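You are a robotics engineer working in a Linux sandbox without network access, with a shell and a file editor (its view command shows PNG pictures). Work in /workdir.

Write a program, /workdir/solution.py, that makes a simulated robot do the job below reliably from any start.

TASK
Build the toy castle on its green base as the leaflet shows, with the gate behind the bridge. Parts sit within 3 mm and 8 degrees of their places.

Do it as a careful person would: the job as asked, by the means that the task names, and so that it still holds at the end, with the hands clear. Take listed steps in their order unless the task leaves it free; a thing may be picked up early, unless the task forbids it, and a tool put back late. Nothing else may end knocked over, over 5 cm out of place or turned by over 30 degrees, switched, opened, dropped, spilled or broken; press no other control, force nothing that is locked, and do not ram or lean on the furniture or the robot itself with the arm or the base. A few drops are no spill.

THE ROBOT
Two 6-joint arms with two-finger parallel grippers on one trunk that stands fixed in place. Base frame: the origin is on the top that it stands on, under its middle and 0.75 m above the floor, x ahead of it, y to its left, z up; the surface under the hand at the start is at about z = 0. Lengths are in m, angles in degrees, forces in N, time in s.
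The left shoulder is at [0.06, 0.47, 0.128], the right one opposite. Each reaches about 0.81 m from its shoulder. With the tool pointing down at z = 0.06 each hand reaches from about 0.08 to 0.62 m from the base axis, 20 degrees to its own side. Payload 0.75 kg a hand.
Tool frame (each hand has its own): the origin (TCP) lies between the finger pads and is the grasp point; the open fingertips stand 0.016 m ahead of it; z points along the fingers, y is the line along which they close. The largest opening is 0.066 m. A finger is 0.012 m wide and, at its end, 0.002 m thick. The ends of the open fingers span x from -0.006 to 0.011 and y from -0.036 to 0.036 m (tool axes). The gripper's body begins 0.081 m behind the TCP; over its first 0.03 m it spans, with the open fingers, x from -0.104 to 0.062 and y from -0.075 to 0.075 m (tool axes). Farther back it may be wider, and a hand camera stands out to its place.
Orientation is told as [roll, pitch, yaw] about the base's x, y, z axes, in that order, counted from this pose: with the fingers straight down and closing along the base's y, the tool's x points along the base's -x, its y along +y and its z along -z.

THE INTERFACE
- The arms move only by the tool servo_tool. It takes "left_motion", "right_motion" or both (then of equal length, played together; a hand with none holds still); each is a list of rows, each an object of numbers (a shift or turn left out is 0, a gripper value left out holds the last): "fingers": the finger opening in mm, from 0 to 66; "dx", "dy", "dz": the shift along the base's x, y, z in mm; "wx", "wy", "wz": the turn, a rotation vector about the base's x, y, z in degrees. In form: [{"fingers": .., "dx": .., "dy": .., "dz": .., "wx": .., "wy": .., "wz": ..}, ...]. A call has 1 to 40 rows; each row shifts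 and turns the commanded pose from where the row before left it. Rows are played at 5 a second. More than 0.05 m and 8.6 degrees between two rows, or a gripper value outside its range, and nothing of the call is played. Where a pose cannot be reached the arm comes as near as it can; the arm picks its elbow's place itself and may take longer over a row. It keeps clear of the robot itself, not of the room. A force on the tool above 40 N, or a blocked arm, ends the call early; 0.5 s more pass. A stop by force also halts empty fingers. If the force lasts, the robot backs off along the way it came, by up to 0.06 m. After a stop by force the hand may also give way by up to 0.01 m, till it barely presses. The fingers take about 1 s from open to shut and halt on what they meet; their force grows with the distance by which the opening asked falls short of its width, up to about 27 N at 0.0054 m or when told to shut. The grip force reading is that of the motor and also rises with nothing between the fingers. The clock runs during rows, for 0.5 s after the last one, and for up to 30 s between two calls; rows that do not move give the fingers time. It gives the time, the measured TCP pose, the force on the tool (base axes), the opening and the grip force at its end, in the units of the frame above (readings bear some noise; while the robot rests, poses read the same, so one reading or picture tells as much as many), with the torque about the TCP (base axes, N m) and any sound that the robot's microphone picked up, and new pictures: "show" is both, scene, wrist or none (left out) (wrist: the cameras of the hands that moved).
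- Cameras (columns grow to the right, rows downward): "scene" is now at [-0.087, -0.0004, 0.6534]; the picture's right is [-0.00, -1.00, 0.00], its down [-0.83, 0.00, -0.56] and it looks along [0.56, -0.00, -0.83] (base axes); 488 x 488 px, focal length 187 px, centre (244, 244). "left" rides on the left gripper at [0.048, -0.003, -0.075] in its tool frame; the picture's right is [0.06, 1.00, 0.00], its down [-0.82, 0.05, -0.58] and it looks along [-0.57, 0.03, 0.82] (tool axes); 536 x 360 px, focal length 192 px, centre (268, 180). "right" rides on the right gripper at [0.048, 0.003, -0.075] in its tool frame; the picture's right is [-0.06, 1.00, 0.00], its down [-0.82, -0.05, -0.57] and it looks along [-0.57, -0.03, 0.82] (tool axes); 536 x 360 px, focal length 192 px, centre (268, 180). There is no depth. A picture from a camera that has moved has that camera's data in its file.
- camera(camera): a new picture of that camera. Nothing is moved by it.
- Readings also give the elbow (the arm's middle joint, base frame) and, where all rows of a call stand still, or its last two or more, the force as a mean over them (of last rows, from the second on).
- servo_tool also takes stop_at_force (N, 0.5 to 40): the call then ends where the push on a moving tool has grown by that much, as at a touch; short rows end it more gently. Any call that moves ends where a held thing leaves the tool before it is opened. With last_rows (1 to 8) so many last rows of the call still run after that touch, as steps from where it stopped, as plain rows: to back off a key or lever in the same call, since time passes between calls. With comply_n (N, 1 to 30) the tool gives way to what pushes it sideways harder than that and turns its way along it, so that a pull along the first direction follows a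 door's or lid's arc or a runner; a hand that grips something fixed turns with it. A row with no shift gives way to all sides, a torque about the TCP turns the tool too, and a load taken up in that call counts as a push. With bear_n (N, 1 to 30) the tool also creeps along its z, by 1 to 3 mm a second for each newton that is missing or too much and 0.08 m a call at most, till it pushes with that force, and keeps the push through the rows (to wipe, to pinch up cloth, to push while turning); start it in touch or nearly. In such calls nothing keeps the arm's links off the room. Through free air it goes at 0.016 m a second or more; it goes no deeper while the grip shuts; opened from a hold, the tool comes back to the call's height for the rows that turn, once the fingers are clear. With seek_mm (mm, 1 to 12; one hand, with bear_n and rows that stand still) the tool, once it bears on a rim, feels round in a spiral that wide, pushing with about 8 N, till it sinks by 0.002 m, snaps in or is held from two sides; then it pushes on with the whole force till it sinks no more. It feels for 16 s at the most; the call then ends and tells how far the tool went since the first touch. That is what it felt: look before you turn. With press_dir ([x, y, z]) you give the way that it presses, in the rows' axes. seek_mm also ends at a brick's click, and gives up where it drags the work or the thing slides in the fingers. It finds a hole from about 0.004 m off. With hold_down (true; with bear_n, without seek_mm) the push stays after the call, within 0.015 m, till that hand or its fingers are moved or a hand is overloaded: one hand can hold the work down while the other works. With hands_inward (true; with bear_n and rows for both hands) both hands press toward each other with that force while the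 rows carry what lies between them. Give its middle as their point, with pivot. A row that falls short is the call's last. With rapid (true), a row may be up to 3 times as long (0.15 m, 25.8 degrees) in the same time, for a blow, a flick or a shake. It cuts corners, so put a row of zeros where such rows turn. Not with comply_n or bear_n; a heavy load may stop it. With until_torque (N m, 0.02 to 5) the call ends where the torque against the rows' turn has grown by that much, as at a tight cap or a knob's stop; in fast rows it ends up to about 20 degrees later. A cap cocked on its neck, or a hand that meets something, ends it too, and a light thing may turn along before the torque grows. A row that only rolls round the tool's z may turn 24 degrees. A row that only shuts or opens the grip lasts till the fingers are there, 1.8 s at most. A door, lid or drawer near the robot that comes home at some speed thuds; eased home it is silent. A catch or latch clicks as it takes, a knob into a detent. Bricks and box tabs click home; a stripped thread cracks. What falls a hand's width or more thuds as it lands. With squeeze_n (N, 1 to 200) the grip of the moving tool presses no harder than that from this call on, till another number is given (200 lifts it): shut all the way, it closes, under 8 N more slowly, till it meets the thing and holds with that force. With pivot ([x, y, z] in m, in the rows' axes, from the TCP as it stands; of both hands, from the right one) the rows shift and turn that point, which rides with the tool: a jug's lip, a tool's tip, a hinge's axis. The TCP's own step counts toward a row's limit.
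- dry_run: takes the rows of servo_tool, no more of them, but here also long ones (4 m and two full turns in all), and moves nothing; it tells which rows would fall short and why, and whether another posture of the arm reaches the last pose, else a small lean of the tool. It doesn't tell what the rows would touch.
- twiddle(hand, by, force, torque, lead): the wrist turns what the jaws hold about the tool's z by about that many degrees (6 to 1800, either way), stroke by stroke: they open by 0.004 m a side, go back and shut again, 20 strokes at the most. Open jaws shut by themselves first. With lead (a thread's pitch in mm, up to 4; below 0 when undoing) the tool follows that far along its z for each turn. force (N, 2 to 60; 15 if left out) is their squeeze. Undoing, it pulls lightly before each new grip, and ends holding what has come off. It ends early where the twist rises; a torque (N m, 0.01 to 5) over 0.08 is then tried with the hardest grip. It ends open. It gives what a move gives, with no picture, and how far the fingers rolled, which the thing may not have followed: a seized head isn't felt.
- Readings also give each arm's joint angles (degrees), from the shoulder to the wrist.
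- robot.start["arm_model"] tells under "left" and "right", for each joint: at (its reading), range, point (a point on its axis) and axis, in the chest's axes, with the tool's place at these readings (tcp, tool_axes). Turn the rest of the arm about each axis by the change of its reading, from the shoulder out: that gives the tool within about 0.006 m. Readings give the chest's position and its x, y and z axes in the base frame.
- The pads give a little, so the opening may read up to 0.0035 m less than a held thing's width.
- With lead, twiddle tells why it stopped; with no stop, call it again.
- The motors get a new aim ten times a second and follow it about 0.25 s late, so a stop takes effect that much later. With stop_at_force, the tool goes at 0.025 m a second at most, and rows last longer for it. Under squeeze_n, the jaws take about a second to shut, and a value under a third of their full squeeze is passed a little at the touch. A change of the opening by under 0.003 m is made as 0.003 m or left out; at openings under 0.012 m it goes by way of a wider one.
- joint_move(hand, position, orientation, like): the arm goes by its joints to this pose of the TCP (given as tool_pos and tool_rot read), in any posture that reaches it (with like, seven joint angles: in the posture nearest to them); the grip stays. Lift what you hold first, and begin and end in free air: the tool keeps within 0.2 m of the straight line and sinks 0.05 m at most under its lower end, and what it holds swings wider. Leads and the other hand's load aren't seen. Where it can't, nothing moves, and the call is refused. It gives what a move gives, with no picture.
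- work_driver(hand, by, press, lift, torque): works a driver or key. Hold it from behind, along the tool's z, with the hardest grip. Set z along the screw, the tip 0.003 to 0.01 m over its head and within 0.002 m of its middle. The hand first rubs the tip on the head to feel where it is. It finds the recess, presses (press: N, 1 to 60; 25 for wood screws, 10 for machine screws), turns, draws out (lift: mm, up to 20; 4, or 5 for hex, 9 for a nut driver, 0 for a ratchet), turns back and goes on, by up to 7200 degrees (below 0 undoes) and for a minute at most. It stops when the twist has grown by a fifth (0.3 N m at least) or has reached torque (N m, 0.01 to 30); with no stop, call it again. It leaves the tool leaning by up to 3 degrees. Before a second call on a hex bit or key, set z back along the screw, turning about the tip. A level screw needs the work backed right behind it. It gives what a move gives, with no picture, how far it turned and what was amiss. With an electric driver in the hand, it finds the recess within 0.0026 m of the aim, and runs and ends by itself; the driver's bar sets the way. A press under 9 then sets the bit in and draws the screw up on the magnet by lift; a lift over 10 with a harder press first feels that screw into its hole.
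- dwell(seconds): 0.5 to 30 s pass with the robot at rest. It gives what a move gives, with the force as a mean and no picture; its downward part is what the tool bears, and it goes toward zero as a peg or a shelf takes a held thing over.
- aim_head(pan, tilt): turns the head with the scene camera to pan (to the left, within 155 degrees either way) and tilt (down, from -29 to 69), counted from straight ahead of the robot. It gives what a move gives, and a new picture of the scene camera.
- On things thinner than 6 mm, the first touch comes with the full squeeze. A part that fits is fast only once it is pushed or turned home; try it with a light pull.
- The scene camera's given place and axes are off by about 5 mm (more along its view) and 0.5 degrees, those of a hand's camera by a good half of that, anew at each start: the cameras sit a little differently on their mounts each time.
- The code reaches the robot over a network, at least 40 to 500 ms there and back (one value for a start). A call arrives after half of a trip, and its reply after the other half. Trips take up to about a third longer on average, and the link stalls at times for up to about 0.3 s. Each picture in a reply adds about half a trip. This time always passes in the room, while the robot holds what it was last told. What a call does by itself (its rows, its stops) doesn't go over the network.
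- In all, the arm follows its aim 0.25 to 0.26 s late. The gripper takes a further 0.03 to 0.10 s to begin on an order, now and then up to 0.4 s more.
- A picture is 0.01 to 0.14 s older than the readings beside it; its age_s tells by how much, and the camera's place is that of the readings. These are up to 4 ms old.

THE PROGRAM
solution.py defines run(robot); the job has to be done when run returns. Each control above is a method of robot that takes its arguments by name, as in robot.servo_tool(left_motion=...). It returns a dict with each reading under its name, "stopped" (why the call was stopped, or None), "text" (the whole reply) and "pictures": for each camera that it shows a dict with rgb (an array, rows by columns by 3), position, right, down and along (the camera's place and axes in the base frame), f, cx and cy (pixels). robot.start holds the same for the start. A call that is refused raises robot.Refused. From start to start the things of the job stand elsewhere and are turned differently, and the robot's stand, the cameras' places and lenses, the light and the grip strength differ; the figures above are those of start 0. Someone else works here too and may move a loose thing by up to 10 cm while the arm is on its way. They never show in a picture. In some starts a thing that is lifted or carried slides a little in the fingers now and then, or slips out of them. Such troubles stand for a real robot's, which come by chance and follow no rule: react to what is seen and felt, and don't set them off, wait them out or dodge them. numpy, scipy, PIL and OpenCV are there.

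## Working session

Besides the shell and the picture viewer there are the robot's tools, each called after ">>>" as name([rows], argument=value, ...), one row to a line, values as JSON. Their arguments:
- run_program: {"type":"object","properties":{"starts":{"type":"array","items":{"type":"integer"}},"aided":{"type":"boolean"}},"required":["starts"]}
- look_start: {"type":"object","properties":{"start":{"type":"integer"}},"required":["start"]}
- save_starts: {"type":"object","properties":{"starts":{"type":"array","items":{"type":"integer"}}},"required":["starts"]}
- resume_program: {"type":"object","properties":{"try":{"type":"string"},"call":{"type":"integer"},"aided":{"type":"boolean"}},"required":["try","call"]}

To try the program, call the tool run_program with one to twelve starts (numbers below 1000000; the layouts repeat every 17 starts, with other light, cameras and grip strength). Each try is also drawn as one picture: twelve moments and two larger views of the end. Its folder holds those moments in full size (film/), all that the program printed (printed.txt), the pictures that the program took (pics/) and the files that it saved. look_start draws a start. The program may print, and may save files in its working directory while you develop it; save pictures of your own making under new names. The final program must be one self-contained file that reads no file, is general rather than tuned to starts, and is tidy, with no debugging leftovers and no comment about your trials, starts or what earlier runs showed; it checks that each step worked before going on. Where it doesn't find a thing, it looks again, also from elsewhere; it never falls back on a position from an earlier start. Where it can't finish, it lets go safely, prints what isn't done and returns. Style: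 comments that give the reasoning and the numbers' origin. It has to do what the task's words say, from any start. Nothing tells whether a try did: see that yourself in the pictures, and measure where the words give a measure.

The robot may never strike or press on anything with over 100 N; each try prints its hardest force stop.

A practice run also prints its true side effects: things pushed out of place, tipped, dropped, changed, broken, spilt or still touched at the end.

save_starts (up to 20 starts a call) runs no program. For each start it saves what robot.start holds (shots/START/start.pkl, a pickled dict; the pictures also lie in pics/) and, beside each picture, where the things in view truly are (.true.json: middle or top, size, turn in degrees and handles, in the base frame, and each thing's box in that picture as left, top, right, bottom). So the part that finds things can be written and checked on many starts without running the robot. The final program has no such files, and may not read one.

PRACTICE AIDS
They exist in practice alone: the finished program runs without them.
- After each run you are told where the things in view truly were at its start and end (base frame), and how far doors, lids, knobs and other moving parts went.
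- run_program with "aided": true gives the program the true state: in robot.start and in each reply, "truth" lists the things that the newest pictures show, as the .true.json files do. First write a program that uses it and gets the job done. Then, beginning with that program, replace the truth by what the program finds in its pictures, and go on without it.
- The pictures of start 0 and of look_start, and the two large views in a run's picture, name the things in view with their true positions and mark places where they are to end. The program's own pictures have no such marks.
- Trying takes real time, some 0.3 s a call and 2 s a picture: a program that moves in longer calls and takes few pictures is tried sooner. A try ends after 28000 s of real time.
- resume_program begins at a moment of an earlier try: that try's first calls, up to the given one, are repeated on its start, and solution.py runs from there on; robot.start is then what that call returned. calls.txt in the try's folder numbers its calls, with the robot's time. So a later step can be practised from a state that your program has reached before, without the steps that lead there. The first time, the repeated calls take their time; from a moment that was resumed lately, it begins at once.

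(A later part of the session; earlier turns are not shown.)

>>> run_program(starts=[116,117,118,119], aided=true)

```text
start 116: the program ran to its end; ended at 1336 s after 770 calls; force stops 0; side effects: none; picture: runs/038_start116/film.png
truly, at the start (base frame, m): castle base middle [0.352, 0.008, 0.013], turned -91.0 degrees; grey tower middle [0.143, 0.133, 0.035], turned -65.0 degrees; cream turret middle [0.273, 0.213, 0.035], turned -109.0 degrees; brown roof middle [0.323, -0.22, 0.05], turned -60.0 degrees; grey tower middle [0.14, 0.247, 0.035], turned 49.0 degrees; cream turret middle [0.331, 0.313, 0.035], turned -64.0 degrees; brown roof middle [0.323, -0.332, 0.05], turned -60.0 degrees; grey tower middle [0.139, 0.34, 0.035], turned 147.0 degrees; cream turret middle [0.246, 0.45, 0.035], turned -86.0 degrees; brown roof middle [0.314, -0.453, 0.05], turned -40.0 degrees; beige gate middle [0.161, -0.155, 0.029], turned -93.0 degrees; grey battlement middle [0.097, -0.224, 0.029], turned -111.0 degrees; grey battlement middle [0.205, -0.458, 0.029], turned -56.0 degrees; white keep middle [0.465, 0.217, 0.07], turned -106.0 degrees; red flag middle [0.473, 0.305, 0.035], turned -70.0 degrees; brown bridge middle [0.459, -0.195, 0.009], turned -90.0 degrees
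truly, at the end (base frame, m): castle base middle [0.352, 0.008, 0.013], turned -91.0 degrees; grey tower middle [0.31, -0.061, 0.047], turned 29.0 degrees; cream turret middle [0.437, 0.006, 0.109], turned 90.0 degrees; brown roof middle [0.437, 0.006, 0.169], turned -122.0 degrees; grey tower middle [0.433, 0.006, 0.047], turned 150.0 degrees; cream turret middle [0.312, 0.082, 0.109], turned 148.0 degrees; brown roof middle [0.312, 0.082, 0.169], turned -122.0 degrees; grey tower middle [0.313, 0.079, 0.047], turned -92.0 degrees; cream turret middle [0.308, -0.064, 0.109], turned 29.0 degrees; brown roof middle [0.308, -0.065, 0.169], turned 118.0 degrees; beige gate middle [0.309, 0.009, 0.041], turned 88.0 degrees; grey battlement middle [0.372, -0.029, 0.041], turned -152.0 degrees; grey battlement middle [0.374, 0.044, 0.041], turned -32.0 degrees; white keep middle [0.352, 0.008, 0.082], turned -151.0 degrees; red flag middle [0.353, -0.002, 0.175], turned -91.0 degrees; brown bridge middle [0.273, 0.01, 0.021], turned -91.0 degrees
Trouble: test drop.
Trouble: test drop.
Trouble: test drop.
Trouble: test drop.
Trouble: test drop.
The castle is built.

start 117: the program ran to its end; ended at 1202 s after 699 calls; force stops 0; side effects: none; picture: runs/038_start117/film.png
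truly, at the start (base frame, m): castle base middle [0.33, 0.015, 0.013], turned -90.0 degrees; grey tower middle [0.238, 0.214, 0.035], turned -88.0 degrees; cream turret middle [0.354, 0.221, 0.035], turned -95.0 degrees; brown roof middle [0.321, -0.203, 0.05], turned -46.0 degrees; grey tower middle [0.16, 0.318, 0.035], turned 28.0 degrees; cream turret middle [0.296, 0.313, 0.035], turned -52.0 degrees; brown roof middle [0.335, -0.329, 0.05], turned -81.0 degrees; grey tower middle [0.231, 0.456, 0.035], turned 152.0 degrees; cream turret middle [0.401, 0.397, 0.035], turned -121.0 degrees; brown roof middle [0.335, -0.458, 0.05], turned -76.0 degrees; beige gate middle [0.166, -0.1, 0.029], turned -85.0 degrees; grey battlement middle [0.171, -0.24, 0.029], turned -113.0 degrees; grey battlement middle [0.24, -0.436, 0.029], turned -55.0 degrees; white keep middle [0.447, 0.207, 0.07], turned -95.0 degrees; red flag middle [0.408, 0.29, 0.035], turned -96.0 degrees; brown bridge middle [0.423, -0.179, 0.009], turned -95.0 degrees
truly, at the end (base frame, m): castle base middle [0.33, 0.015, 0.013], turned -90.0 degrees; grey tower middle [0.29, 0.086, 0.047], turned -92.0 degrees; cream turret middle [0.288, -0.058, 0.109], turned -150.0 degrees; brown roof middle [0.288, 0.089, 0.169], turned 59.0 degrees; grey tower middle [0.412, 0.014, 0.047], turned 150.0 degrees; cream turret middle [0.288, 0.089, 0.109], turned 28.0 degrees; brown roof middle [0.417, 0.014, 0.169], turned 59.0 degrees; grey tower middle [0.289, -0.055, 0.047], turned 29.0 degrees; cream turret middle [0.416, 0.014, 0.109], turned -150.0 degrees; brown roof middle [0.287, -0.058, 0.169], turned -121.0 degrees; beige gate middle [0.287, 0.016, 0.041], turned -90.0 degrees; grey battlement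 middle [0.35, -0.022, 0.041], turned -151.0 degrees; grey battlement middle [0.351, 0.051, 0.041], turned -30.0 degrees; white keep middle [0.331, 0.015, 0.082], turned -90.0 degrees; red flag middle [0.331, 0.005, 0.175], turned -90.0 degrees; brown bridge middle [0.251, 0.017, 0.021], turned 90.0 degrees
Trouble: test drop.
Trouble: test drop.
Trouble: test drop.
Trouble: test drop.
Trouble: the right arm has fallen short.
The castle is built.

start 118: the program ran to its end; ended at 1338 s after 762 calls; force stops 0; side effects: none; picture: runs/038_start118/film.png
truly, at the start (base frame, m): castle base middle [0.326, 0.009, 0.013], turned -93.0 degrees; grey tower middle [0.22, 0.213, 0.035], turned -94.0 degrees; cream turret middle [0.336, 0.219, 0.035], turned -83.0 degrees; brown roof middle [0.328, -0.205, 0.05], turned -72.0 degrees; grey tower middle [0.169, 0.315, 0.035], turned 29.0 degrees; cream turret middle [0.329, 0.333, 0.035], turned -111.0 degrees; brown roof middle [0.3, -0.325, 0.05], turned -68.0 degrees; grey tower middle [0.246, 0.431, 0.035], turned 147.0 degrees; cream turret middle [0.475, 0.358, 0.035], turned -100.0 degrees; brown roof middle [0.393, -0.45, 0.05], turned -80.0 degrees; beige gate middle [0.166, -0.096, 0.029], turned -100.0 degrees; grey battlement middle [0.158, -0.272, 0.029], turned -56.0 degrees; grey battlement middle [0.203, -0.461, 0.029], turned -58.0 degrees; white keep middle [0.508, 0.148, 0.07], turned -97.0 degrees; red flag middle [0.43, 0.202, 0.035], turned -104.0 degrees; brown bridge middle [0.464, -0.197, 0.009], turned -105.0 degrees
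truly, at the end (base frame, m): castle base middle [0.326, 0.009, 0.013], turned -93.0 degrees; grey tower middle [0.289, 0.081, 0.047], turned -93.0 degrees; cream turret middle [0.281, -0.063, 0.109], turned -153.0 degrees; brown roof middle [0.281, -0.063, 0.169], turned -123.0 degrees; grey tower middle [0.407, 0.005, 0.047], turned 147.0 degrees; cream turret middle [0.288, 0.085, 0.109], turned -33.0 degrees; brown roof middle [0.411, 0.005, 0.169], turned -123.0 degrees; grey tower middle [0.283, -0.06, 0.047], turned 27.0 degrees; cream turret middle [0.411, 0.005, 0.109], turned -93.0 degrees; brown roof middle [0.288, 0.085, 0.169], turned -123.0 degrees; beige gate middle [0.284, 0.011, 0.041], turned -93.0 degrees; grey battlement middle [0.346, -0.029, 0.041], turned 27.0 degrees; grey battlement middle [0.349, 0.044, 0.041], turned -33.0 degrees; white keep middle [0.327, 0.009, 0.082], turned -92.0 degrees; red flag middle [0.327, 0.0, 0.175], turned -92.0 degrees; brown bridge middle [0.246, 0.013, 0.021], turned -93.0 degrees
Trouble: the tower is not where the fingers are to shut.
Trouble: test drop.
Trouble: test drop.
Trouble: test drop.
Trouble: test drop.
Trouble: test drop.
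The castle is built.

start 119: the program ran to its end; ended at 1187 s after 773 calls; force stops 0; side effects: none; picture: runs/038_start119/film.png
truly, at the start (base frame, m): castle base middle [0.319, 0.009, 0.013], turned -92.0 degrees; grey tower middle [0.25, 0.221, 0.035], turned -115.0 degrees; cream turret middle [0.342, 0.21, 0.035], turned -86.0 degrees; brown roof middle [0.326, -0.21, 0.05], turned -46.0 degrees; grey tower middle [0.247, 0.318, 0.035], turned 30.0 degrees; cream turret middle [0.351, 0.294, 0.035], turned -93.0 degrees; brown roof middle [0.45, -0.362, 0.05], turned -22.0 degrees; grey tower middle [0.124, 0.287, 0.035], turned 155.0 degrees; brown roof middle [0.302, -0.424, 0.05], turned -70.0 degrees; beige gate middle [0.149, -0.168, 0.029], turned -116.0 degrees; grey battlement middle [0.208, -0.232, 0.029], turned -96.0 degrees; grey battlement middle [0.207, -0.37, 0.029], turned -99.0 degrees; white keep middle [0.423, 0.204, 0.07], turned -107.0 degrees; brown bridge middle [0.439, -0.199, 0.009], turned -98.0 degrees; leaflet middle [0.599, -0.041, 0.133], turned -92.0 degrees
truly, at the end (base frame, m): castle base middle [0.319, 0.01, 0.013], turned -92.0 degrees; grey tower middle [0.281, 0.082, 0.047], turned -92.0 degrees; cream turret middle [0.404, 0.006, 0.109], turned 90.0 degrees; brown roof middle [0.403, 0.006, 0.169], turned 179.0 degrees; grey tower middle [0.276, -0.059, 0.047], turned 28.0 degrees; cream turret middle [0.274, -0.062, 0.109], turned -152.0 degrees; brown roof middle [0.273, -0.062, 0.169], turned -62.0 degrees; grey tower middle [0.4, 0.007, 0.047], turned 149.0 degrees; cream turret middle [0.279, 0.085, 0.109], turned 28.0 degrees; brown roof middle [0.279, 0.084,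 0.169], turned -122.0 degrees; beige gate middle [0.276, 0.012, 0.041], turned -92.0 degrees; grey battlement middle [0.339, -0.028, 0.041], turned -153.0 degrees; grey battlement middle [0.341, 0.046, 0.041], turned -33.0 degrees; white keep middle [0.319, 0.01, 0.082], turned -151.0 degrees; red flag middle [0.318, 0.001, 0.175], turned -92.0 degrees; brown bridge middle [0.239, 0.014, 0.021], turned -92.0 degrees
Trouble: test drop.
Trouble: test drop.
Trouble: test drop.
Trouble: test drop.
Trouble: test drop.
The castle is built.
```

```bash
cd /workdir; for r in runs/038*; do echo == $r; grep -h "TROUBLE\|TEST DROP\|STUDY\|ADOPT\|FORGET\|pennant\|MOVE.*detour" $r/trace.txt | grep -v "test drop" | cut -c1-170; done
```

```text
== runs/038_start116
  18   27.9   pennant 93 36 -1 (2.1 4.1 0.0 | -90.9)
  18   27.9   pennant -108 35 0 (2.4 3.8 0.0 | 110.3)
 113  186.1 MOVE tower lean 0>0 start pitch [37.49 -0.  ] w 52.1 left detour cost 4.2 from [144.15 344.56  -0.  ] to [170. 320.   0.] pitch [37.5 -0. ] grip cost 0
 154  253.7 TEST DROP hover tower [313.9   89.18  27.66]
 158  260.0   FORGET tower [314.9   91.29  80.39]
 177  293.2   STUDY tower 35 [261, 261, 261, 264, 261, 261] at [315.71  85.29  46.95] up [0. 0. 1.] low 11.9
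 177  293.2   ADOPT tower
 209  360.0 TEST DROP hover gate [312.63  12.18  76.63]
 214  366.2   FORGET gate [312.89  13.8  145.34]
 235  408.1   STUDY gate 150 [289, 279] at [312.46  12.08  82.38] up [-0.43  0.01  0.9 ] low 35.8
 249  439.2 MOVE gate lean 26>0 start pitch [18.37  1.06] w 11.8 right detour cost 0.8 from [313.17  24.69  55.99] to [150.  20.   0.] pitch [-7.5 -0. ] grip cost 0
 346  611.4 MOVE battlement lean 0>0 start pitch [30. -0.] w 11.8 right detour cost 6.8 from [ 208.51 -457.29   -0.  ] to [ 150. -180.    0.] pitch [30. -0.] grip cost 0
 426  735.9 TEST DROP hover keep [354.58  12.34  29.71]
 430  741.6   FORGET keep [354.41  13.27  80.46]
 453  781.9   STUDY keep 35 [430, 437, 441, 430, 469, 443, 459] at [355.1   12.72  82.32] up [-0.  0.  1.] low 12.3
 453  781.9   ADOPT keep
 520  902.9 TEST DROP hover turret [438.49  12.    85.98]
 524  909.2   FORGET turret [434.54  15.89 158.8 ]
 546  954.9   STUDY turret 150 [291, 273, 304, 319, 312, 310] at [440.28  10.51 108.63] up [ 0.   -0.01  1.  ] low 73.9
 546  954.9   ADOPT turret
 604 1061.0 TEST DROP hover turret [315.06  87.28  86.25]
 608 1067.3   FORGET turret [315.3   86.31 137.68]
 631 1110.3   STUDY turret 150 [382, 272, 382, 398, 393, 391, 390, 377] at [315.47  87.83 108.53] up [0. 0. 1.] low 74.0
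 631 1110.3   ADOPT turret
== runs/038_start117
  18   27.3   pennant -156 0 -34 (6.5 -4.4 0.0 | 155.7)
  18   27.3   pennant -75 1 -85 (6.3 -4.6 0.0 | 74.8)
  18   27.3   pennant 105 0 -77 (6.6 -4.1 -0.0 | -105.6)
 106  184.4 TEST DROP hover tower [292.7  -58.79  26.99]
 110  190.9   FORGET tower [292.76 -61.24  91.01]
 127  223.2   STUDY tower 35 [279, 276, 276, 279, 277, 277, 276] at [292.58 -59.07  47.12] up [-0.01  0.    1.  ] low 11.8
 127  223.2   ADOPT tower
 226  383.3 TEST DROP hover battlement [357.89 -24.42  79.49]
 231  389.7   FORGET battlement [358.69 -23.07 148.22]
 252  430.1   STUDY battlement 150 [98, 62] at [355.26 -25.07  40.38] up [0.01 0.   1.  ] low 11.0
 252  430.1   ADOPT battlement
 270  480.3 MOVE battlement lean 0>0 start pitch [ 7.51 -0.01] w 11.8 right detour cost 4.7 from [ 242.   -442.81   -0.  ] to [ 150. -200.    0.] pitch [ 7.5 -0. ] grip c
 387  662.6 TEST DROP hover bridge [252.76  11.88  26.16]
 392  670.4   FORGET bridge [252.88  11.41  76.15]
 409  700.6   STUDY bridge 35 [138, 149, 143, 96, 138] at [254.79  13.59  20.51] up [-0.04  0.02  1.  ] low 10.4
 409  700.6   ADOPT bridge
 496  847.7 TEST DROP hover turret [292.64  84.49  86.36]
 500  854.3   FORGET turret [292.14  86.59 138.71]
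 523  897.0   STUDY turret 150 [451, 434, 451, 448, 452, 430, 435, 448] at [293.58  87.15 108.46] up [0. 0. 1.] low 73.9
 523  897.0   ADOPT turret
 613 1046.6 TEST DROP hover roof [419.06   9.39 143.65]
 615 1049.4 TROUBLE the right arm has fallen short 
 618 1054.3   FORGET roof [409.05  -4.79 206.94]
 636 1086.6   FORGET roof [419.54 119.32  11.99]
 642 1104.0   STUDY roof 35 [367, 361, 362, 354, 369, 366] at [421.5    9.92 169.29] up [ 0. -0.  1.] low 119.7
 642 1104.0   ADOPT roof
== runs/038_start118
  12   16.4   pennant 78 107 -5 (-7.9 -0.3 -0.0 | -75.6)
  12   16.4   pennant -105 102 -41 (-7.7 -0.3 -0.0 | 104.9)
  12   16.4   pennant 177 96 -200 (-7.7 -0.4 0.0 | -179.6)
  97  162.4   FORGET tower [244.12 431.91  -0.01]
  97  162.4 TROUBLE the tower is not where the fingers are to shut 
 115  197.4   FORGET tower [271.69 499.4   33.52]
 115  197.4   STUDY tower 35 [210, 210, 107, 210, 212, 105] at [304.91 502.23  35.  ] up [-0. -0.  1.] low -0.0
 147  262.6 TEST DROP hover tower [272.27 -60.99  29.59]
 151  269.1   FORGET tower [272.2  -62.98 100.04]
 168  301.1   STUDY tower 35 [312, 316, 315, 312, 312, 317, 317] at [272.33 -60.16  47.17] up [-0.01 -0.    1.  ] low 11.9
 168  301.1   ADOPT tower
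 223  394.1 TEST DROP hover gate [278.16  13.29  75.37]
 228  400.3   FORGET gate [278.21  14.74 143.65]
 252  443.6   STUDY gate 35 [141, 123, 139] at [275.71  13.16  40.41] up [0.01 0.   1.  ] low 11.1
 252  443.6   ADOPT gate
 303  556.2 MOVE battlement lean 0>0 start pitch [37.5  -0.01] w 11.8 right detour cost 11.3 from [ 192.54 -464.13   -0.  ] to [ 190. -200.    0.] pitch [37.5 -0. ] grip 
 390  694.1 TEST DROP hover keep [316.     8.98  30.24]
 394  700.0   FORGET keep [316.39   8.88  81.31]
 412  730.4   FORGET keep [176.43 -57.39  30.06]
 418  742.0   STUDY keep 35 nothing
 433  785.4   STUDY keep 150 [346, 352, 313] at [318.6    9.43  81.81] up [0. 0. 1.] low 11.7
 433  785.4   ADOPT keep
 492  889.3 TEST DROP hover turret [402.8    4.84  84.12]
 496  895.7   FORGET turret [403.11   5.01 146.97]
 518  937.3   STUDY turret 150 [351, 363, 337, 337, 341, 337, 351, 355, 335] at [403.58   5.3  108.4 ] up [0. 0. 1.] low 73.8
 518  937.3   ADOPT turret
 650 1149.3 TEST DROP hover roof [280.76  85.6  147.33]
 655 1156.6   FORGET roof [280.08  85.76 215.42]
 677 1198.8   STUDY roof 150 [229, 233, 228, 232, 226, 230, 226, 225, 231] at [281.62  88.08 169.41] up [ 0. -0.  1.] low 119.8
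 677 1198.8   ADOPT roof
== runs/038_start119
  17   27.4   pennant 93 19 0 (-2.2 -1.2 -0.0 | -87.4)
  17   27.4   pennant -168 14 -67 (-2.2 -2.2 -0.0 | 173.2)
  17   27.4   pennant -69 13 -21 (-2.2 -2.2 -0.0 | 73.6)
 105  164.8 TEST DROP hover tower [272.86 -60.32  27.75]
 109  170.9   FORGET tower [272.59 -60.44  76.74]
 127  200.8   STUDY tower 35 [297, 297, 297, 297, 297, 297, 297] at [271.16 -61.5   47.27] up [-0.01  0.    1.  ] low 12.1
 127  200.8   ADOPT tower
 228  351.8 MOVE battlement lean 0>0 start pitch [ 0. -0.] w 11.8 right detour cost 3.4 from [ 201.67 -372.88   -0.  ] to [ 150. -180.    0.] pitch [-0. -0.] grip cost 0
 316  469.6 TEST DROP hover keep [315.47   9.88  30.59]
 320  475.1   FORGET keep [317.07   7.57  86.24]
 343  512.6   STUDY keep 35 [283, 295, 309, 284, 290, 284, 290] at [316.25   9.27  82.45] up [-0.  0.  1.] low 12.3
 343  512.6   ADOPT keep
 408  618.1 TEST DROP hover turret [401.54   7.29  85.3 ]
 412  624.3   FORGET turret [402.37   7.88 143.54]
 434  663.5   STUDY turret 150 [344, 358, 363, 338, 345, 370, 361] at [401.17   5.11 108.79] up [ 0. -0.  1.] low 74.1
 434  663.5   ADOPT turret
 528  811.2 TEST DROP hover flag [316.96  10.36 153.53]
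 532  816.1   FORGET flag [316.1   10.4  214.88]
 542  830.0   pennant -33 7 6 (62.8 102.5 -128.1 | 151.6)
 555  854.5   pennant -33 90 -41 (-2.4 -1.5 -0.9 | 34.9)
 555  854.5   pennant -39 89 -98 (-2.3 -1.5 -1.3 | 43.2)
 555  854.5   pennant -33 84 -35 (-2.2 -1.5 -1.3 | 35.3)
 555  854.5   pennant -147 89 -292 (-2.1 -1.6 -1.4 | 151.3)
 555  854.5   pennant -102 85 -284 (-2.2 -1.5 -1.2 | 103.7)
 555  854.5   pennant 150 90 -201 (-2.2 -1.7 -1.5 | -146.5)
 555  854.5   pennant 81 86 -264 (-2.3 -1.5 -0.7 | -79.1)
 555  854.5   STUDY flag 150 [98, 102, 111, 108, 111, 112, 118, 98, 109, 111] at [316.13  -0.39 173.8 ] up [-0.01  0.    1.  ] low 138.8
 555  854.5   ADOPT flag
 626  970.1 TEST DROP hover roof [401.48   4.29 143.87]
 631  977.0   FORGET roof [403.63   3.51 205.91]
 648 1006.3   FORGET roof [403.98 128.03  46.23]
 654 1018.3   STUDY roof 35 [316, 317, 320, 316, 325, 324] at [401.9    4.46 169.11] up [ 0.   -0.01  1.  ] low 119.4
 669 1048.0 MOVE roof lean 1>0 start pitch [23.59 -0.07] w 45 left detour cost 1.1 from [403.63   3.4  118.62] to [410. 180.   0.] pitch [22.5 -0. ] grip cost 0
```

```bash
cd /workdir; echo 'dict(places=list(np.random.default_rng().permutation(15)[:3]), r=(0,110), z=20, p=0.3, patience=10)' > drop.txt
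```

```text
(no output)
```

>>> run_program(starts=[120,121,122,123,124,125], aided=true)

```text
start 120: the program ran to its end; ended at 1524 s after 924 calls; force stops 0; side effects: none; picture: runs/039_start120/film.png
truly, at the start (base frame, m): castle base middle [0.333, 0.0, 0.013], turned -90.0 degrees; grey tower middle [0.194, 0.204, 0.035], turned -106.0 degrees; cream turret middle [0.348, 0.205, 0.035], turned -110.0 degrees; brown roof middle [0.31, -0.217, 0.05], turned -66.0 degrees; grey tower middle [0.215, 0.3, 0.035], turned 36.0 degrees; cream turret middle [0.346, 0.325, 0.035], turned -92.0 degrees; brown roof middle [0.323, -0.332, 0.05], turned -60.0 degrees; grey tower middle [0.26, 0.408, 0.035], turned 176.0 degrees; cream turret middle [0.467, 0.43, 0.035], turned -111.0 degrees; brown roof middle [0.448, -0.309, 0.05], turned -72.0 degrees; beige gate middle [0.218, -0.185, 0.029], turned -76.0 degrees; grey battlement middle [0.157, -0.271, 0.029], turned -72.0 degrees; grey battlement middle [0.205, -0.428, 0.029], turned -74.0 degrees; white keep middle [0.433, 0.207, 0.07], turned -87.0 degrees; red flag middle [0.45, 0.271, 0.035], turned -70.0 degrees; brown bridge middle [0.409, -0.213, 0.009], turned -110.0 degrees
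truly, at the end (base frame, m): castle base middle [0.333, 0.001, 0.013], turned -90.0 degrees; grey tower middle [0.292, 0.071, 0.047], turned -90.0 degrees; cream turret middle [0.418, 0.001, 0.109], turned -89.0 degrees; brown roof middle [0.291, -0.074, 0.169], turned -120.0 degrees; grey tower middle [0.292, -0.07, 0.047], turned 29.0 degrees; cream turret middle [0.29, 0.075, 0.109], turned -90.0 degrees; brown roof middle [0.29, 0.075, 0.169], turned -120.0 degrees; grey tower middle [0.414, 0.001, 0.047], turned 151.0 degrees; cream turret middle [0.29, -0.073, 0.109], turned 148.0 degrees; brown roof middle [0.419, 0.001, 0.169], turned -120.0 degrees; beige gate middle [0.291, 0.002, 0.041], turned -90.0 degrees; grey battlement middle [0.354, -0.037, 0.041], turned 30.0 degrees; grey battlement middle [0.354, 0.038, 0.041], turned -31.0 degrees; white keep middle [0.333, 0.001, 0.082], turned -90.0 degrees; red flag middle [0.333, -0.008, 0.175], turned -89.0 degrees; brown bridge middle [0.252, 0.001, 0.021], turned 90.0 degrees
Trouble: the tower is not where the fingers are to shut.
Trouble: the tower is not where it was.
Trouble: test drop.
Trouble: test drop.
Trouble: test drop.
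The castle is built.

start 121: the program ran to its end; ended at 1179 s after 780 calls; force stops 0; side effects: none; picture: runs/039_start121/film.png
truly, at the start (base frame, m): castle base middle [0.369, 0.008, 0.013], turned -89.0 degrees; grey tower middle [0.154, 0.164, 0.035], turned -77.0 degrees; cream turret middle [0.311, 0.209, 0.035], turned -64.0 degrees; brown roof middle [0.319, -0.222, 0.05], turned -69.0 degrees; grey tower middle [0.166, 0.317, 0.035], turned 11.0 degrees; cream turret middle [0.294, 0.299, 0.035], turned -94.0 degrees; brown roof middle [0.323, -0.332, 0.05], turned -60.0 degrees; grey tower middle [0.249, 0.43, 0.035], turned 162.0 degrees; cream turret middle [0.369, 0.416, 0.035], turned -83.0 degrees; brown roof middle [0.418, -0.48, 0.05], turned -87.0 degrees; beige gate middle [0.116, -0.039, 0.029], turned -68.0 degrees; grey battlement middle [0.215, -0.291, 0.029], turned -58.0 degrees; grey battlement middle [0.135, -0.301, 0.029], turned -99.0 degrees; white keep middle [0.459, 0.208, 0.07], turned -87.0 degrees; red flag middle [0.439, 0.282, 0.035], turned -123.0 degrees; brown bridge middle [0.422, -0.208, 0.009], turned -113.0 degrees
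truly, at the end (base frame, m): castle base middle [0.369, 0.008, 0.013], turned -89.0 degrees; grey tower middle [0.327, 0.078, 0.047], turned -89.0 degrees; cream turret middle [0.454, 0.011, 0.109], turned 153.0 degrees; brown roof middle [0.455, 0.011, 0.169], turned -119.0 degrees; grey tower middle [0.45, 0.01, 0.047], turned 153.0 degrees; cream turret middle [0.329, -0.066, 0.109], turned -149.0 degrees; brown roof middle [0.326, 0.081, 0.169], turned -179.0 degrees; grey tower middle [0.331, -0.063, 0.047], turned 31.0 degrees; cream turret middle [0.325, 0.081, 0.109], turned -28.0 degrees; brown roof middle [0.329, -0.066, 0.169], turned -119.0 degrees; beige gate middle [0.328, 0.008, 0.041], turned -89.0 degrees; grey battlement middle [0.392, -0.029, 0.041], turned 31.0 degrees; grey battlement middle [0.39, 0.045, 0.041], turned -30.0 degrees; white keep middle [0.37, 0.009, 0.082], turned -149.0 degrees; red flag middle [0.369, 0.0, 0.175], turned -89.0 degrees; brown bridge middle [0.289, 0.006, 0.021], turned 92.0 degrees
Trouble: test drop.
Trouble: test drop.
Trouble: test drop.
The castle is built.

start 122: the program ran to its end; ended at 1591 s after 875 calls; force stops 0; side effects: none; picture: runs/039_start122/film.png
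truly, at the start (base frame, m): castle base middle [0.321, 0.009, 0.013], turned -93.0 degrees; grey tower middle [0.12, 0.095, 0.035], turned -56.0 degrees; cream turret middle [0.244, 0.23, 0.035], turned -64.0 degrees; brown roof middle [0.316, -0.211, 0.05], turned -60.0 degrees; grey tower middle [0.138, 0.308, 0.035], turned 34.0 degrees; cream turret middle [0.337, 0.263, 0.035], turned -89.0 degrees; brown roof middle [0.307, -0.332, 0.05], turned -64.0 degrees; grey tower middle [0.25, 0.373, 0.035], turned 127.0 degrees; cream turret middle [0.378, 0.391, 0.035], turned -103.0 degrees; brown roof middle [0.427, -0.467, 0.05], turned -76.0 degrees; beige gate middle [0.144, -0.103, 0.029], turned -66.0 degrees; grey battlement middle [0.146, -0.233, 0.029], turned -96.0 degrees; grey battlement middle [0.2, -0.432, 0.029], turned -67.0 degrees; white keep middle [0.427, 0.209, 0.07], turned -85.0 degrees; red flag middle [0.496, 0.203, 0.035], turned -77.0 degrees; brown bridge middle [0.429, -0.197, 0.009], turned -92.0 degrees
truly, at the end (base frame, m): castle base middle [0.321, 0.009, 0.013], turned -94.0 degrees; grey tower middle [0.401, 0.004, 0.047], turned 146.0 degrees; cream turret middle [0.405, 0.003, 0.109], turned 146.0 degrees; brown roof middle [0.282, 0.084, 0.169], turned -123.0 degrees; grey tower middle [0.284, 0.081, 0.047], turned -94.0 degrees; cream turret middle [0.273, -0.061, 0.109], turned -154.0 degrees; brown roof middle [0.273, -0.061, 0.169], turned 177.0 degrees; grey tower middle [0.276, -0.058, 0.047], turned 26.0 degrees; cream turret middle [0.282, 0.085, 0.109], turned -94.0 degrees; brown roof middle [0.405, 0.002, 0.169], turned -123.0 degrees; beige gate middle [0.279, 0.012, 0.041], turned -93.0 degrees; grey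 battlement middle [0.34, -0.03, 0.041], turned -153.0 degrees; grey battlement middle [0.345, 0.044, 0.041], turned 146.0 degrees; white keep middle [0.321, 0.008, 0.082], turned -154.0 degrees; red flag middle [0.32, -0.001, 0.175], turned -93.0 degrees; brown bridge middle [0.241, 0.014, 0.021], turned -93.0 degrees
Trouble: test drop.
Trouble: the battlement has slid too far in the fingers.
Trouble: test drop.
Trouble: test drop.
Trouble: things are not where they were, near the roof.
The castle is built.

start 123: the program ran to its end; ended at 1295 s after 832 calls; force stops 0; side effects: none; picture: runs/039_start123/film.png
truly, at the start (base frame, m): castle base middle [0.31, 0.01, 0.013], turned -92.0 degrees; grey tower middle [0.23, 0.221, 0.035], turned -73.0 degrees; cream turret middle [0.354, 0.227, 0.035], turned -88.0 degrees; brown roof middle [0.343, -0.21, 0.05], turned -58.0 degrees; grey tower middle [0.144, 0.295, 0.035], turned 0.0 degrees; cream turret middle [0.36, 0.328, 0.035], turned -97.0 degrees; brown roof middle [0.317, -0.33, 0.05], turned -69.0 degrees; grey tower middle [0.231, 0.386, 0.035], turned 117.0 degrees; cream turret middle [0.327, 0.427, 0.035], turned -109.0 degrees; brown roof middle [0.459, -0.423, 0.05], turned -89.0 degrees; beige gate middle [0.152, -0.104, 0.029], turned -93.0 degrees; grey battlement middle [0.21, -0.243, 0.029], turned -84.0 degrees; grey battlement middle [0.114, -0.302, 0.029], turned -70.0 degrees; white keep middle [0.479, 0.21, 0.07], turned -102.0 degrees; red flag middle [0.433, 0.316, 0.035], turned -98.0 degrees; brown bridge middle [0.476, -0.191, 0.009], turned -91.0 degrees
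truly, at the end (base frame, m): castle base middle [0.311, 0.01, 0.013], turned -92.0 degrees; grey tower middle [0.272, 0.082, 0.047], turned -91.0 degrees; cream turret middle [0.266, -0.062, 0.109], turned -92.0 degrees; brown roof middle [0.271, 0.084, 0.169], turned 118.0 degrees; grey tower middle [0.392, 0.007, 0.047], turned 148.0 degrees; cream turret middle [0.396, 0.006, 0.109], turned 88.0 degrees; brown roof middle [0.396, 0.006, 0.169], turned 58.0 degrees; grey tower middle [0.268, -0.058, 0.047], turned 28.0 degrees; cream turret middle [0.271, 0.085, 0.109], turned 89.0 degrees; brown roof middle [0.266, -0.062, 0.169], turned -122.0 degrees; beige gate middle [0.268, 0.012, 0.041], turned -92.0 degrees; grey battlement middle [0.331, -0.027, 0.041], turned -152.0 degrees; grey battlement middle [0.333, 0.047, 0.041], turned -32.0 degrees; white keep middle [0.31, 0.011, 0.082], turned -152.0 degrees; red flag middle [0.31, 0.001, 0.175], turned -91.0 degrees; brown bridge middle [0.231, 0.013, 0.021], turned -94.0 degrees
Trouble: test drop.
Trouble: test drop.
Trouble: test drop.
A viewpoint is left out: the left arm would meet the robot.
The castle is built.

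start 124: the program ran to its end; ended at 1852 s after 1045 calls; force stops 0; side effects: none; picture: runs/039_start124/film.png
truly, at the start (base frame, m): castle base middle [0.342, 0.012, 0.013], turned -90.0 degrees; grey tower middle [0.152, 0.168, 0.035], turned -79.0 degrees; cream turret middle [0.283, 0.21, 0.035], turned -68.0 degrees; brown roof middle [0.323, -0.201, 0.05], turned -81.0 degrees; grey tower middle [0.177, 0.295, 0.035], turned 22.0 degrees; cream turret middle [0.334, 0.294, 0.035], turned -92.0 degrees; brown roof middle [0.435, -0.296, 0.05], turned -80.0 degrees; grey tower middle [0.257, 0.403, 0.035], turned 168.0 degrees; cream turret middle [0.393, 0.408, 0.035], turned -74.0 degrees; brown roof middle [0.395, -0.459, 0.05], turned -80.0 degrees; beige gate middle [0.11, -0.121, 0.029], turned -61.0 degrees; grey battlement middle [0.205, -0.307, 0.029], turned -91.0 degrees; grey battlement middle [0.261, -0.41, 0.029], turned -73.0 degrees; white keep middle [0.443, 0.207, 0.07], turned -81.0 degrees; red flag middle [0.414, 0.3, 0.035], turned -90.0 degrees; brown bridge middle [0.42, -0.182, 0.009], turned -90.0 degrees
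truly, at the end (base frame, m): castle base middle [0.342, 0.013, 0.013], turned -90.0 degrees; grey tower middle [0.302, 0.083, 0.047], turned -90.0 degrees; cream turret middle [0.427, 0.013, 0.109], turned 149.0 degrees; brown roof middle [0.3, -0.06, 0.169], turned -179.0 degrees; grey tower middle [0.423, 0.013, 0.047], turned 150.0 degrees; cream turret middle [0.3, -0.061, 0.109], turned -149.0 degrees; brown roof middle [0.428, 0.012, 0.169], turned -121.0 degrees; grey tower middle [0.302, -0.058, 0.047], turned 30.0 degrees; cream turret middle [0.301, 0.087, 0.109], turned 89.0 degrees; brown roof middle [0.301, 0.087, 0.169], turned -120.0 degrees; beige gate middle [0.3, 0.014, 0.041], turned -91.0 degrees; grey battlement middle [0.364, 0.049, 0.041], turned -31.0 degrees; grey battlement middle [0.363, -0.025, 0.041], turned -150.0 degrees; white keep middle [0.342, 0.012, 0.082], turned -91.0 degrees; red flag middle [0.342, 0.003, 0.175], turned -90.0 degrees; brown bridge middle [0.263, 0.014, 0.021], turned 90.0 degrees
Trouble: test drop.
Trouble: test drop.
Trouble: test drop.
The castle is built.

start 125: the program ran to its end; ended at 1365 s after 869 calls; force stops 0; side effects: none; picture: runs/039_start125/film.png
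truly, at the start (base frame, m): castle base middle [0.355, 0.015, 0.013], turned -91.0 degrees; grey tower middle [0.174, 0.18, 0.035], turned -97.0 degrees; cream turret middle [0.349, 0.231, 0.035], turned -94.0 degrees; brown roof middle [0.335, -0.209, 0.05], turned -61.0 degrees; grey tower middle [0.245, 0.281, 0.035], turned 40.0 degrees; cream turret middle [0.356, 0.337, 0.035], turned -104.0 degrees; brown roof middle [0.354, -0.333, 0.05], turned -69.0 degrees; grey tower middle [0.25, 0.4, 0.035], turned 171.0 degrees; cream turret middle [0.355, 0.44, 0.035], turned -93.0 degrees; brown roof middle [0.307, -0.47, 0.05], turned -74.0 degrees; beige gate middle [0.161, -0.185, 0.029], turned -71.0 degrees; grey battlement middle [0.099, -0.241, 0.029], turned -102.0 degrees; grey battlement middle [0.165, -0.337, 0.029], turned -102.0 degrees; white keep middle [0.444, 0.218, 0.07], turned -104.0 degrees; red flag middle [0.451, 0.316, 0.035], turned -86.0 degrees; brown bridge middle [0.452, -0.195, 0.009], turned -85.0 degrees
truly, at the end (base frame, m): castle base middle [0.355, 0.016, 0.013], turned -91.0 degrees; grey tower middle [0.316, 0.087, 0.047], turned -91.0 degrees; cream turret middle [0.44, 0.015, 0.109], turned 89.0 degrees; brown roof middle [0.439, 0.014, 0.169], turned -121.0 degrees; grey tower middle [0.314, -0.053, 0.047], turned 29.0 degrees; cream turret middle [0.312, -0.056, 0.109], turned 89.0 degrees; brown roof middle [0.314, 0.091, 0.169], turned -121.0 degrees; grey tower middle [0.436, 0.015, 0.047], turned 149.0 degrees; cream turret middle [0.314, 0.09, 0.109], turned 149.0 degrees; brown roof middle [0.311, -0.055, 0.169], turned -121.0 degrees; beige gate middle [0.313, 0.017, 0.041], turned -91.0 degrees; grey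 battlement middle [0.376, -0.022, 0.041], turned -151.0 degrees; grey battlement middle [0.377, 0.053, 0.041], turned -31.0 degrees; white keep middle [0.354, 0.016, 0.082], turned -91.0 degrees; red flag middle [0.354, 0.007, 0.175], turned -90.0 degrees; brown bridge middle [0.274, 0.017, 0.021], turned -91.0 degrees
Trouble: test drop.
Trouble: test drop.
Trouble: test drop.
The castle is built.
```

```bash
cd /workdir; for r in runs/039*; do echo == $r; grep -h "TROUBLE\|TEST DROP\|STUDY\|ADOPT\|FORGET\|MOVE.*detour" $r/trace.txt | grep -v "test drop" | cut -c1-190; done; cat dev/chk.py
```

```text
== runs/039_start120
  42   69.6   FORGET bridge [ 400.86 -228.11    0.  ]
 118  193.7   FORGET tower [197.56 199.16  -0.  ]
 118  193.7 TROUBLE the tower is not where the fingers are to shut 
 133  221.8   STUDY tower 150 nothing
 148  260.0   STUDY tower 35 [238, 238, 238, 238, 238, 238, 238] at [198.35 127.21  35.01] up [-0.  0.  1.] low 0.0
 244  414.7 TROUBLE the tower is not where it was 
 315  528.6 MOVE battlement lean 0>0 start pitch [  7.21 -16.01] w 11.8 right detour cost 10.5 from [ 202.03 -439.79   -0.  ] to [ 190. -200.    0.] pitch [  7.21 -16.  ] grip cost 5
 393  647.7 TEST DROP keep [336.15 -12.44  41.73] r 4
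 396  652.5   FORGET keep [335.35 -10.28  38.25]
 417  690.6   FORGET keep [462.94  69.76  29.69]
 423  702.2   STUDY keep 35 nothing
 441  746.8   FORGET keep [478.4   -2.14  17.1 ]
 441  746.8   STUDY keep 35 nothing
 444  758.3   STUDY keep 150 [387, 388, 388, 380, 386, 391] at [345.29 -32.06  86.96] up [-0.36  0.01  0.93] low 14.5
 455  784.4 MOVE keep lean 21>0 start pitch [28.86  0.96] w 34.2 right detour cost 0.7 from [334.09 -10.81  21.16] to [ 210. -180.    0.] pitch [ 7.5 -0. ] grip cost 0
 531  895.2 TEST DROP bridge [273.67 -53.26 119.84] r 77
 535  901.5   FORGET bridge [273.68 -53.06 119.94]
 550  926.1   FORGET bridge [241.61 -41.63  28.72]
 556  937.2   STUDY bridge 35 [306, 298, 134] at [281.45 -83.59  90.83] up [-0. -0.  1.] low 82.1
 571  968.9 MOVE bridge lean 1>0 start pitch [15.25  0.59] w 43.6 right detour cost 2.1 from [281.85 -83.84  82.34] to [ 190. -160.    0.] pitch [15. -0.] grip cost 0
 812 1340.3 TEST DROP roof [291.66 -83.96 161.3 ] r 107
 816 1346.8   FORGET roof [291.44 -83.03 161.82]
 836 1379.6   STUDY roof 35 [487, 472, 482, 488, 478, 487, 485] at [ 272.32 -205.01   17.62] up [ 0.    0.95 -0.32] low -0.0
 852 1413.8 MOVE roof lean 109>15 start pitch [ 43.31 -28.3 ] w 53 right detour cost 18.2 from [ 256.   -160.58   33.36] to [ 170.24 -221.36   10.52] pitch [-45.   0.] grip cost 0
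== runs/039_start121
 221  332.5 MOVE battlement lean 0>0 start pitch [0. 0.] w 11.8 right detour cost 2.8 from [ 124.33 -301.13   -0.  ] to [ 130. -180.    0.] pitch [-0. -0.] grip cost 0
 325  480.2 TEST DROP bridge [280.02 -33.04 108.76] r 107
 329  486.2   FORGET bridge [279.94 -32.05 109.16]
 347  515.0   STUDY bridge 35 [234, 234, 240, 169, 179, 237] at [ 266.25 -100.3    16.38] up [0.12 0.25 0.96] low -0.9
 363  545.4 MOVE bridge lean 18>0 start pitch [ 14.74 -15.81] w 43.6 right detour cost 3.3 from [267.97 -97.74   8.87] to [ 230. -140.    0.] pitch [ 7.5 -0. ] grip cost 0
 547  821.6 TEST DROP roof [313.82  80.31 180.78] r 65
 551  828.0   FORGET roof [313.3   78.16 175.93]
 573  866.1   STUDY roof 150 [159, 156, 162, 165, 161, 162] at [193.76 -82.71  17.63] up [-0.82  0.47 -0.32] low -0.0
 588  896.5 MOVE roof lean 109>17 start pitch [-31.3 -28.3] w 53 right detour cost 18.3 from [148.35 -72.62  33.36] to [ 131.8  -140.     11.97] pitch [57.87 -0.  ] grip cost 0
 670 1021.1 TEST DROP roof [443.06  12.62 144.15] r 82
== runs/039_start122
 187  344.1 TEST DROP battlement [325.09 -76.45 102.45] r 110
 191  349.6   FORGET battlement [324.88 -75.41 102.58]
 212  393.8   STUDY battlement 150 [252, 255, 250, 256, 140, 130] at [ 297.91 -103.63   40.74] up [ 0.   -0.35  0.94] low 11.5
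 230  436.0 MOVE battlement lean 20>0 start pitch [14.12 20.31] w 11.8 right detour cost 6.4 from [ 305.63 -110.55   13.05] to [ 230. -160.    0.] pitch [15. -0.] grip cost 5
 282  530.0 MOVE battlement lean 0>0 start pitch [  7.22 -16.  ] w 11.8 right detour cost 9.4 from [ 206.07 -430.65   -0.  ] to [ 150. -180.    0.] pitch [  7.21 -16.  ] grip cost 5
 343  633.1 TROUBLE the battlement has slid too far in the fingers 
 547  992.7 TEST DROP turret [293.55  99.31 102.78] r 98
 567 1028.8   FORGET turret [252.42 195.45  35.4 ]
 587 1064.1   STUDY turret 35 [317, 298, 324, 296, 306] at [253.47 206.58  34.48] up [0. 0. 1.] low -0.0
 733 1327.9 TEST DROP roof [278.76 -59.96 162.52] r 96
 737 1334.6   FORGET roof [278.34 -59.5  160.42]
 760 1379.9   STUDY roof 150 [323, 322, 328, 314, 315, 317] at [ 325.22 -134.96   29.63] up [-0.    0.95 -0.32] low 11.7
 778 1421.0 MOVE roof lean 109>17 start pitch [-38.16 -27.91] w 45 right detour cost 17.1 from [298.39 -96.47  45.16] to [ 271.38 -241.16   11.97] pitch [50.37 -0.  ] grip cost 0
 817 1491.0 TROUBLE things are not where they were, near the roof 
== runs/039_start123
  95  156.3 TEST DROP tower [308.21  40.22  81.82] r 65
  98  161.4   FORGET tower [308.31  40.03  82.13]
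 117  193.8   STUDY tower 35 [394, 402, 388, 401, 407] at [322.13 102.98  47.07] up [-0.01  0.    1.  ] low 11.9
 132  230.1 MOVE tower lean 0>0 start pitch [15.05  0.23] w 52.1 left detour cost 0.3 from [321.7  101.74  12.75] to [410. 160.   0.] pitch [15. -0.] grip cost 0
 269  416.8   FORGET turret [350.15 332.19   0.  ]
 306  470.5   STUDY turret 35 [295, 308, 275, 293, 299, 286, 293] at [351.41 330.85  34.5 ] up [ 0. -0.  1.] low -0.0
 312  489.9 MOVE battlement lean 0>0 start pitch [ 0. -0.] w 11.8 right detour cost 3.1 from [ 101.96 -302.24   -0.  ] to [ 110. -180.    0.] pitch [-0. -0.] grip cost 0
 440  675.5 TEST DROP turret [369.67  72.57 113.56] r 104
 443  680.6   FORGET turret [370.14  72.42 114.77]
 463  713.9   STUDY turret 35 [366, 375, 374, 367, 378, 367, 372] at [349.01 108.39  46.27] up [-0. -0.  1.] low 11.7
 479  746.1 MOVE turret lean 1>0 start pitch [15.53 -0.06] w 52.2 left detour cost 0.4 from [348.82 108.12  12.21] to [330. 220.   0.] pitch [15. -0.] grip cost 0
 634  977.5 TEST DROP roof [234.99  28.13 168.88] r 81
 638  983.7   FORGET roof [235.38  28.19 169.18]
 660 1016.9   STUDY roof 35 [317, 320, 319, 305, 318, 323, 317] at [81.82 14.48 17.63] up [-0.82 -0.47 -0.32] low -0.0
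 676 1056.9 MOVE roof lean 109>109 start pitch [ 11.98 -28.3 ] w 53 left detour cost 12.9 from [110.73  50.67  33.34] to [126.24 101.49  33.37] pitch [12.01 28.3 ] grip cost 0
 704 1096.7 MOVE roof lean 109>17 start pitch [-31.31  28.29] w 53 left detour cost 19.0 from [127.29 101.31  33.34] to [171.69 179.38  11.97] pitch [57.87  0.  ] grip cost 0
== runs/039_start124
  71  128.6 TEST DROP tower [418.22  14.53  57.53] r 78
  74  134.1   FORGET tower [418.74  15.4   54.65]
  97  185.9   STUDY tower 150 nothing
 115  242.3   STUDY tower 150 nothing
 144  333.6   STUDY tower 35 nothing
 195  448.7   STUDY tower 35 [231, 154, 231, 152, 223, 223, 156] at [328.76 127.66  46.53] up [ 0.  0. -1.] low 11.4
 198  470.9 MOVE tower lean 180>90 start pitch [-30.02  -0.24] w 52.1 left detour cost 10.7 from [328.3  129.15  81.53] to [116.87 279.76  33.16] pitch [60. -0.] grip cost 0
 230  521.7 MOVE tower lean 90>9 start pitch [-29.98  -0.01] w 52.1 left detour cost 10.0 from [117.72 279.65  33.12] to [190.29 320.25   5.02] pitch [51.29 -0.  ] grip cost 0
 360  734.8 TEST DROP gate [288.95  15.24 103.38] r 41
 364  739.8   FORGET gate [289.15  15.72 103.98]
 380  769.4   STUDY gate 35 [377, 377, 377, 372, 374] at [236.49  10.59  17.32] up [ 0. -1. -0.] low 11.3
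 399  819.6 MOVE gate lean 90>90 start pitch [15.33 -0.29] w 58 right detour cost 17.2 from [265.18   7.1   16.89] to [ 130.05 -122.26    5.9 ] pitch [15. -0.] grip cost 6
 426  864.7 MOVE gate lean 90>90 start pitch [-37.51  -0.  ] w 58 right detour cost 17.9 from [ 129.73 -120.8     5.88] to [ 184.87 -169.43   47.  ] pitch [52.5 -0. ] grip cost 6
 454  903.6 MOVE gate lean 90>0 start pitch [-30.01   0.  ] w 11.8 right detour cost 8.4 from [ 184.87 -168.24   46.98] to [ 150. -180.    0.] pitch [60. -0.] grip cost 0
 549 1060.8 MOVE battlement lean 0>0 start pitch [ 7.5  -0.02] w 11.8 right detour cost 4.9 from [ 195.35 -307.24   -0.01] to [ 170. -200.    0.] pitch [ 7.5 -0. ] grip cost 0
 633 1192.4 TEST DROP keep [377.81  86.23  83.43] r 109
 636 1197.5   FORGET keep [377.28  85.77  83.43]
 655 1230.5   STUDY keep 35 [235, 256, 235, 283, 348] at [461.85 179.7   18.86] up [-0.87 -0.5   0.03] low 0.0
 671 1266.6 MOVE keep lean 89>89 start pitch [  5.05 -29.99] w 34.2 left detour cost 17.3 from [425.12 119.6   17.1 ] to [533.23 228.91  17.09] pitch [  5.05 -29.99] grip cost 0
 704 1313.8 MOVE keep lean 89>0 start pitch [ 36.47 -29.98] w 34.2 left detour cost 17.7 from [533.51 229.77  17.09] to [470. 240.   0.] pitch [-45.  -0.] grip cost 6
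== runs/039_start125
  98  158.2 TEST DROP tower [328.83  66.21  93.42] r 93
 101  163.3   FORGET tower [328.42  66.74  93.25]
 112  178.3   FORGET turret [342.28 226.89  -0.  ]
 121  199.4   STUDY turret 35 [249, 236, 239, 250, 257, 252] at [348.54 262.82  34.5 ] up [ 0. -0.  1.] low -0.0
 130  222.8   STUDY tower 35 [190, 190, 186, 190, 190, 190, 190] at [335.16 194.37  37.17] up [-0.67 -0.38 -0.64] low -0.0
 145  256.8 MOVE tower lean 130>90 start pitch [-5.94 22.56] w 52.1 left detour cost 5.2 from [322.95 172.08  60.62] to [275.52 232.67  33.16] pitch [37.5 -0. ] grip cost 0
 174  299.9 MOVE tower lean 90>0 start pitch [52.54  0.01] w 52.1 left detour cost 9.4 from [275.59 233.85  33.23] to [250. 320.   0.] pitch [-37.5  -0. ] grip cost 0
 326  526.3 MOVE battlement lean 0>0 start pitch [0.01 0.  ] w 11.8 right detour cost 4.8 from [ 163.07 -346.6    -0.01] to [ 150. -200.    0.] pitch [-0. -0.] grip cost 0
 499  782.2 TEST DROP turret [278.81 -27.68  98.4 ] r 100
 502  787.2   FORGET turret [278.81 -27.99  98.6 ]
 532  841.7   STUDY turret 35 [255, 261, 262, 253, 254] at [148.02 114.75  27.66] up [ 0.63 -0.37 -0.68] low -0.0
 550  894.6 MOVE turret lean 133>87 start pitch [36.39 21.45] w 52.2 right detour cost 8.0 from [124.84 122.1   51.18] to [129.47 108.75  26.07] pitch [-9.28 29.96] grip cost 0
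 584  947.7 MOVE turret lean 87>0 start pitch [-35.25  29.97] w 52.2 left detour cost 10.4 from [129.31 108.18  26.09] to [110. 160.   0.] pitch [45. -0.] grip cost 0
 669 1078.2 TEST DROP turret [310.35  82.32 101.67] r 83
"""check a 'truly, at the end' line from stdin or a run's last truth: worst offsets"""
import sys,re,numpy as np
def check(line):
    T=re.findall(r'([a-z ]+) middle \[([^\]]*)\], turned (-?[\d.]+)',line); T=[(n.strip().split()[-1],1000*np.array(eval(p)),float(y)) for n,p,y in T]
    b=[t for t in T if t[0]=='base'][0]; R=lambda a:np.array([[np.cos(np.radians(a)),-np.sin(np.radians(a))],[np.sin(np.radians(a)),np.cos(np.radians(a))]])
    by=b[2]+90; P=lambda r,a:R(a)@[r,0]; out=[]
    for n,p,y in T:
        l=R(-by)@(p[:2]-b[1][:2]); y-=by
        if n=='tower': l=l-R(y)@[3.5,1.5]; opts=[(P(85,a),47,a+150,360) for a in (0,120,240)]
        elif n=='turret': opts=[(P(85,a),108.5,90,60) for a in (0,120,240)]
        elif n=='roof': opts=[(P(85,a),168.5,0,60) for a in (0,120,240)]
        elif n=='gate': opts=[(P(42.5,180),41,90,180)]
        elif n=='battlement': opts=[(P(42.5,a),41,a+90,180) for a in (60,300)]
        elif n=='keep': opts=[(P(0,0),82,90,60)]
        elif n=='bridge': opts=[(P(80,180),20.7,90,180)]
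        elif n=='flag': l=l-R(y)@[9.5,0]; opts=[(P(0,0),175,-90,360)]
        else: continue
        c,z,yy,m=min(opts,key=lambda o:np.linalg.norm(o[0]-l))
        out.append((n,np.hypot(np.linalg.norm(c-l),p[2]-z),abs((y-yy+m/2)%m-m/2)))
    d=max(out,key=lambda o:o[1]); a=max(out,key=lambda o:o[2])
    return f"{len(out)} parts; worst {d[1]:.1f} mm ({d[0]}), {a[2]:.0f} deg ({a[0]})"
if __name__=='__main__':
    for line in sys.stdin:
        if 'middle' in line: print(check(line))
```

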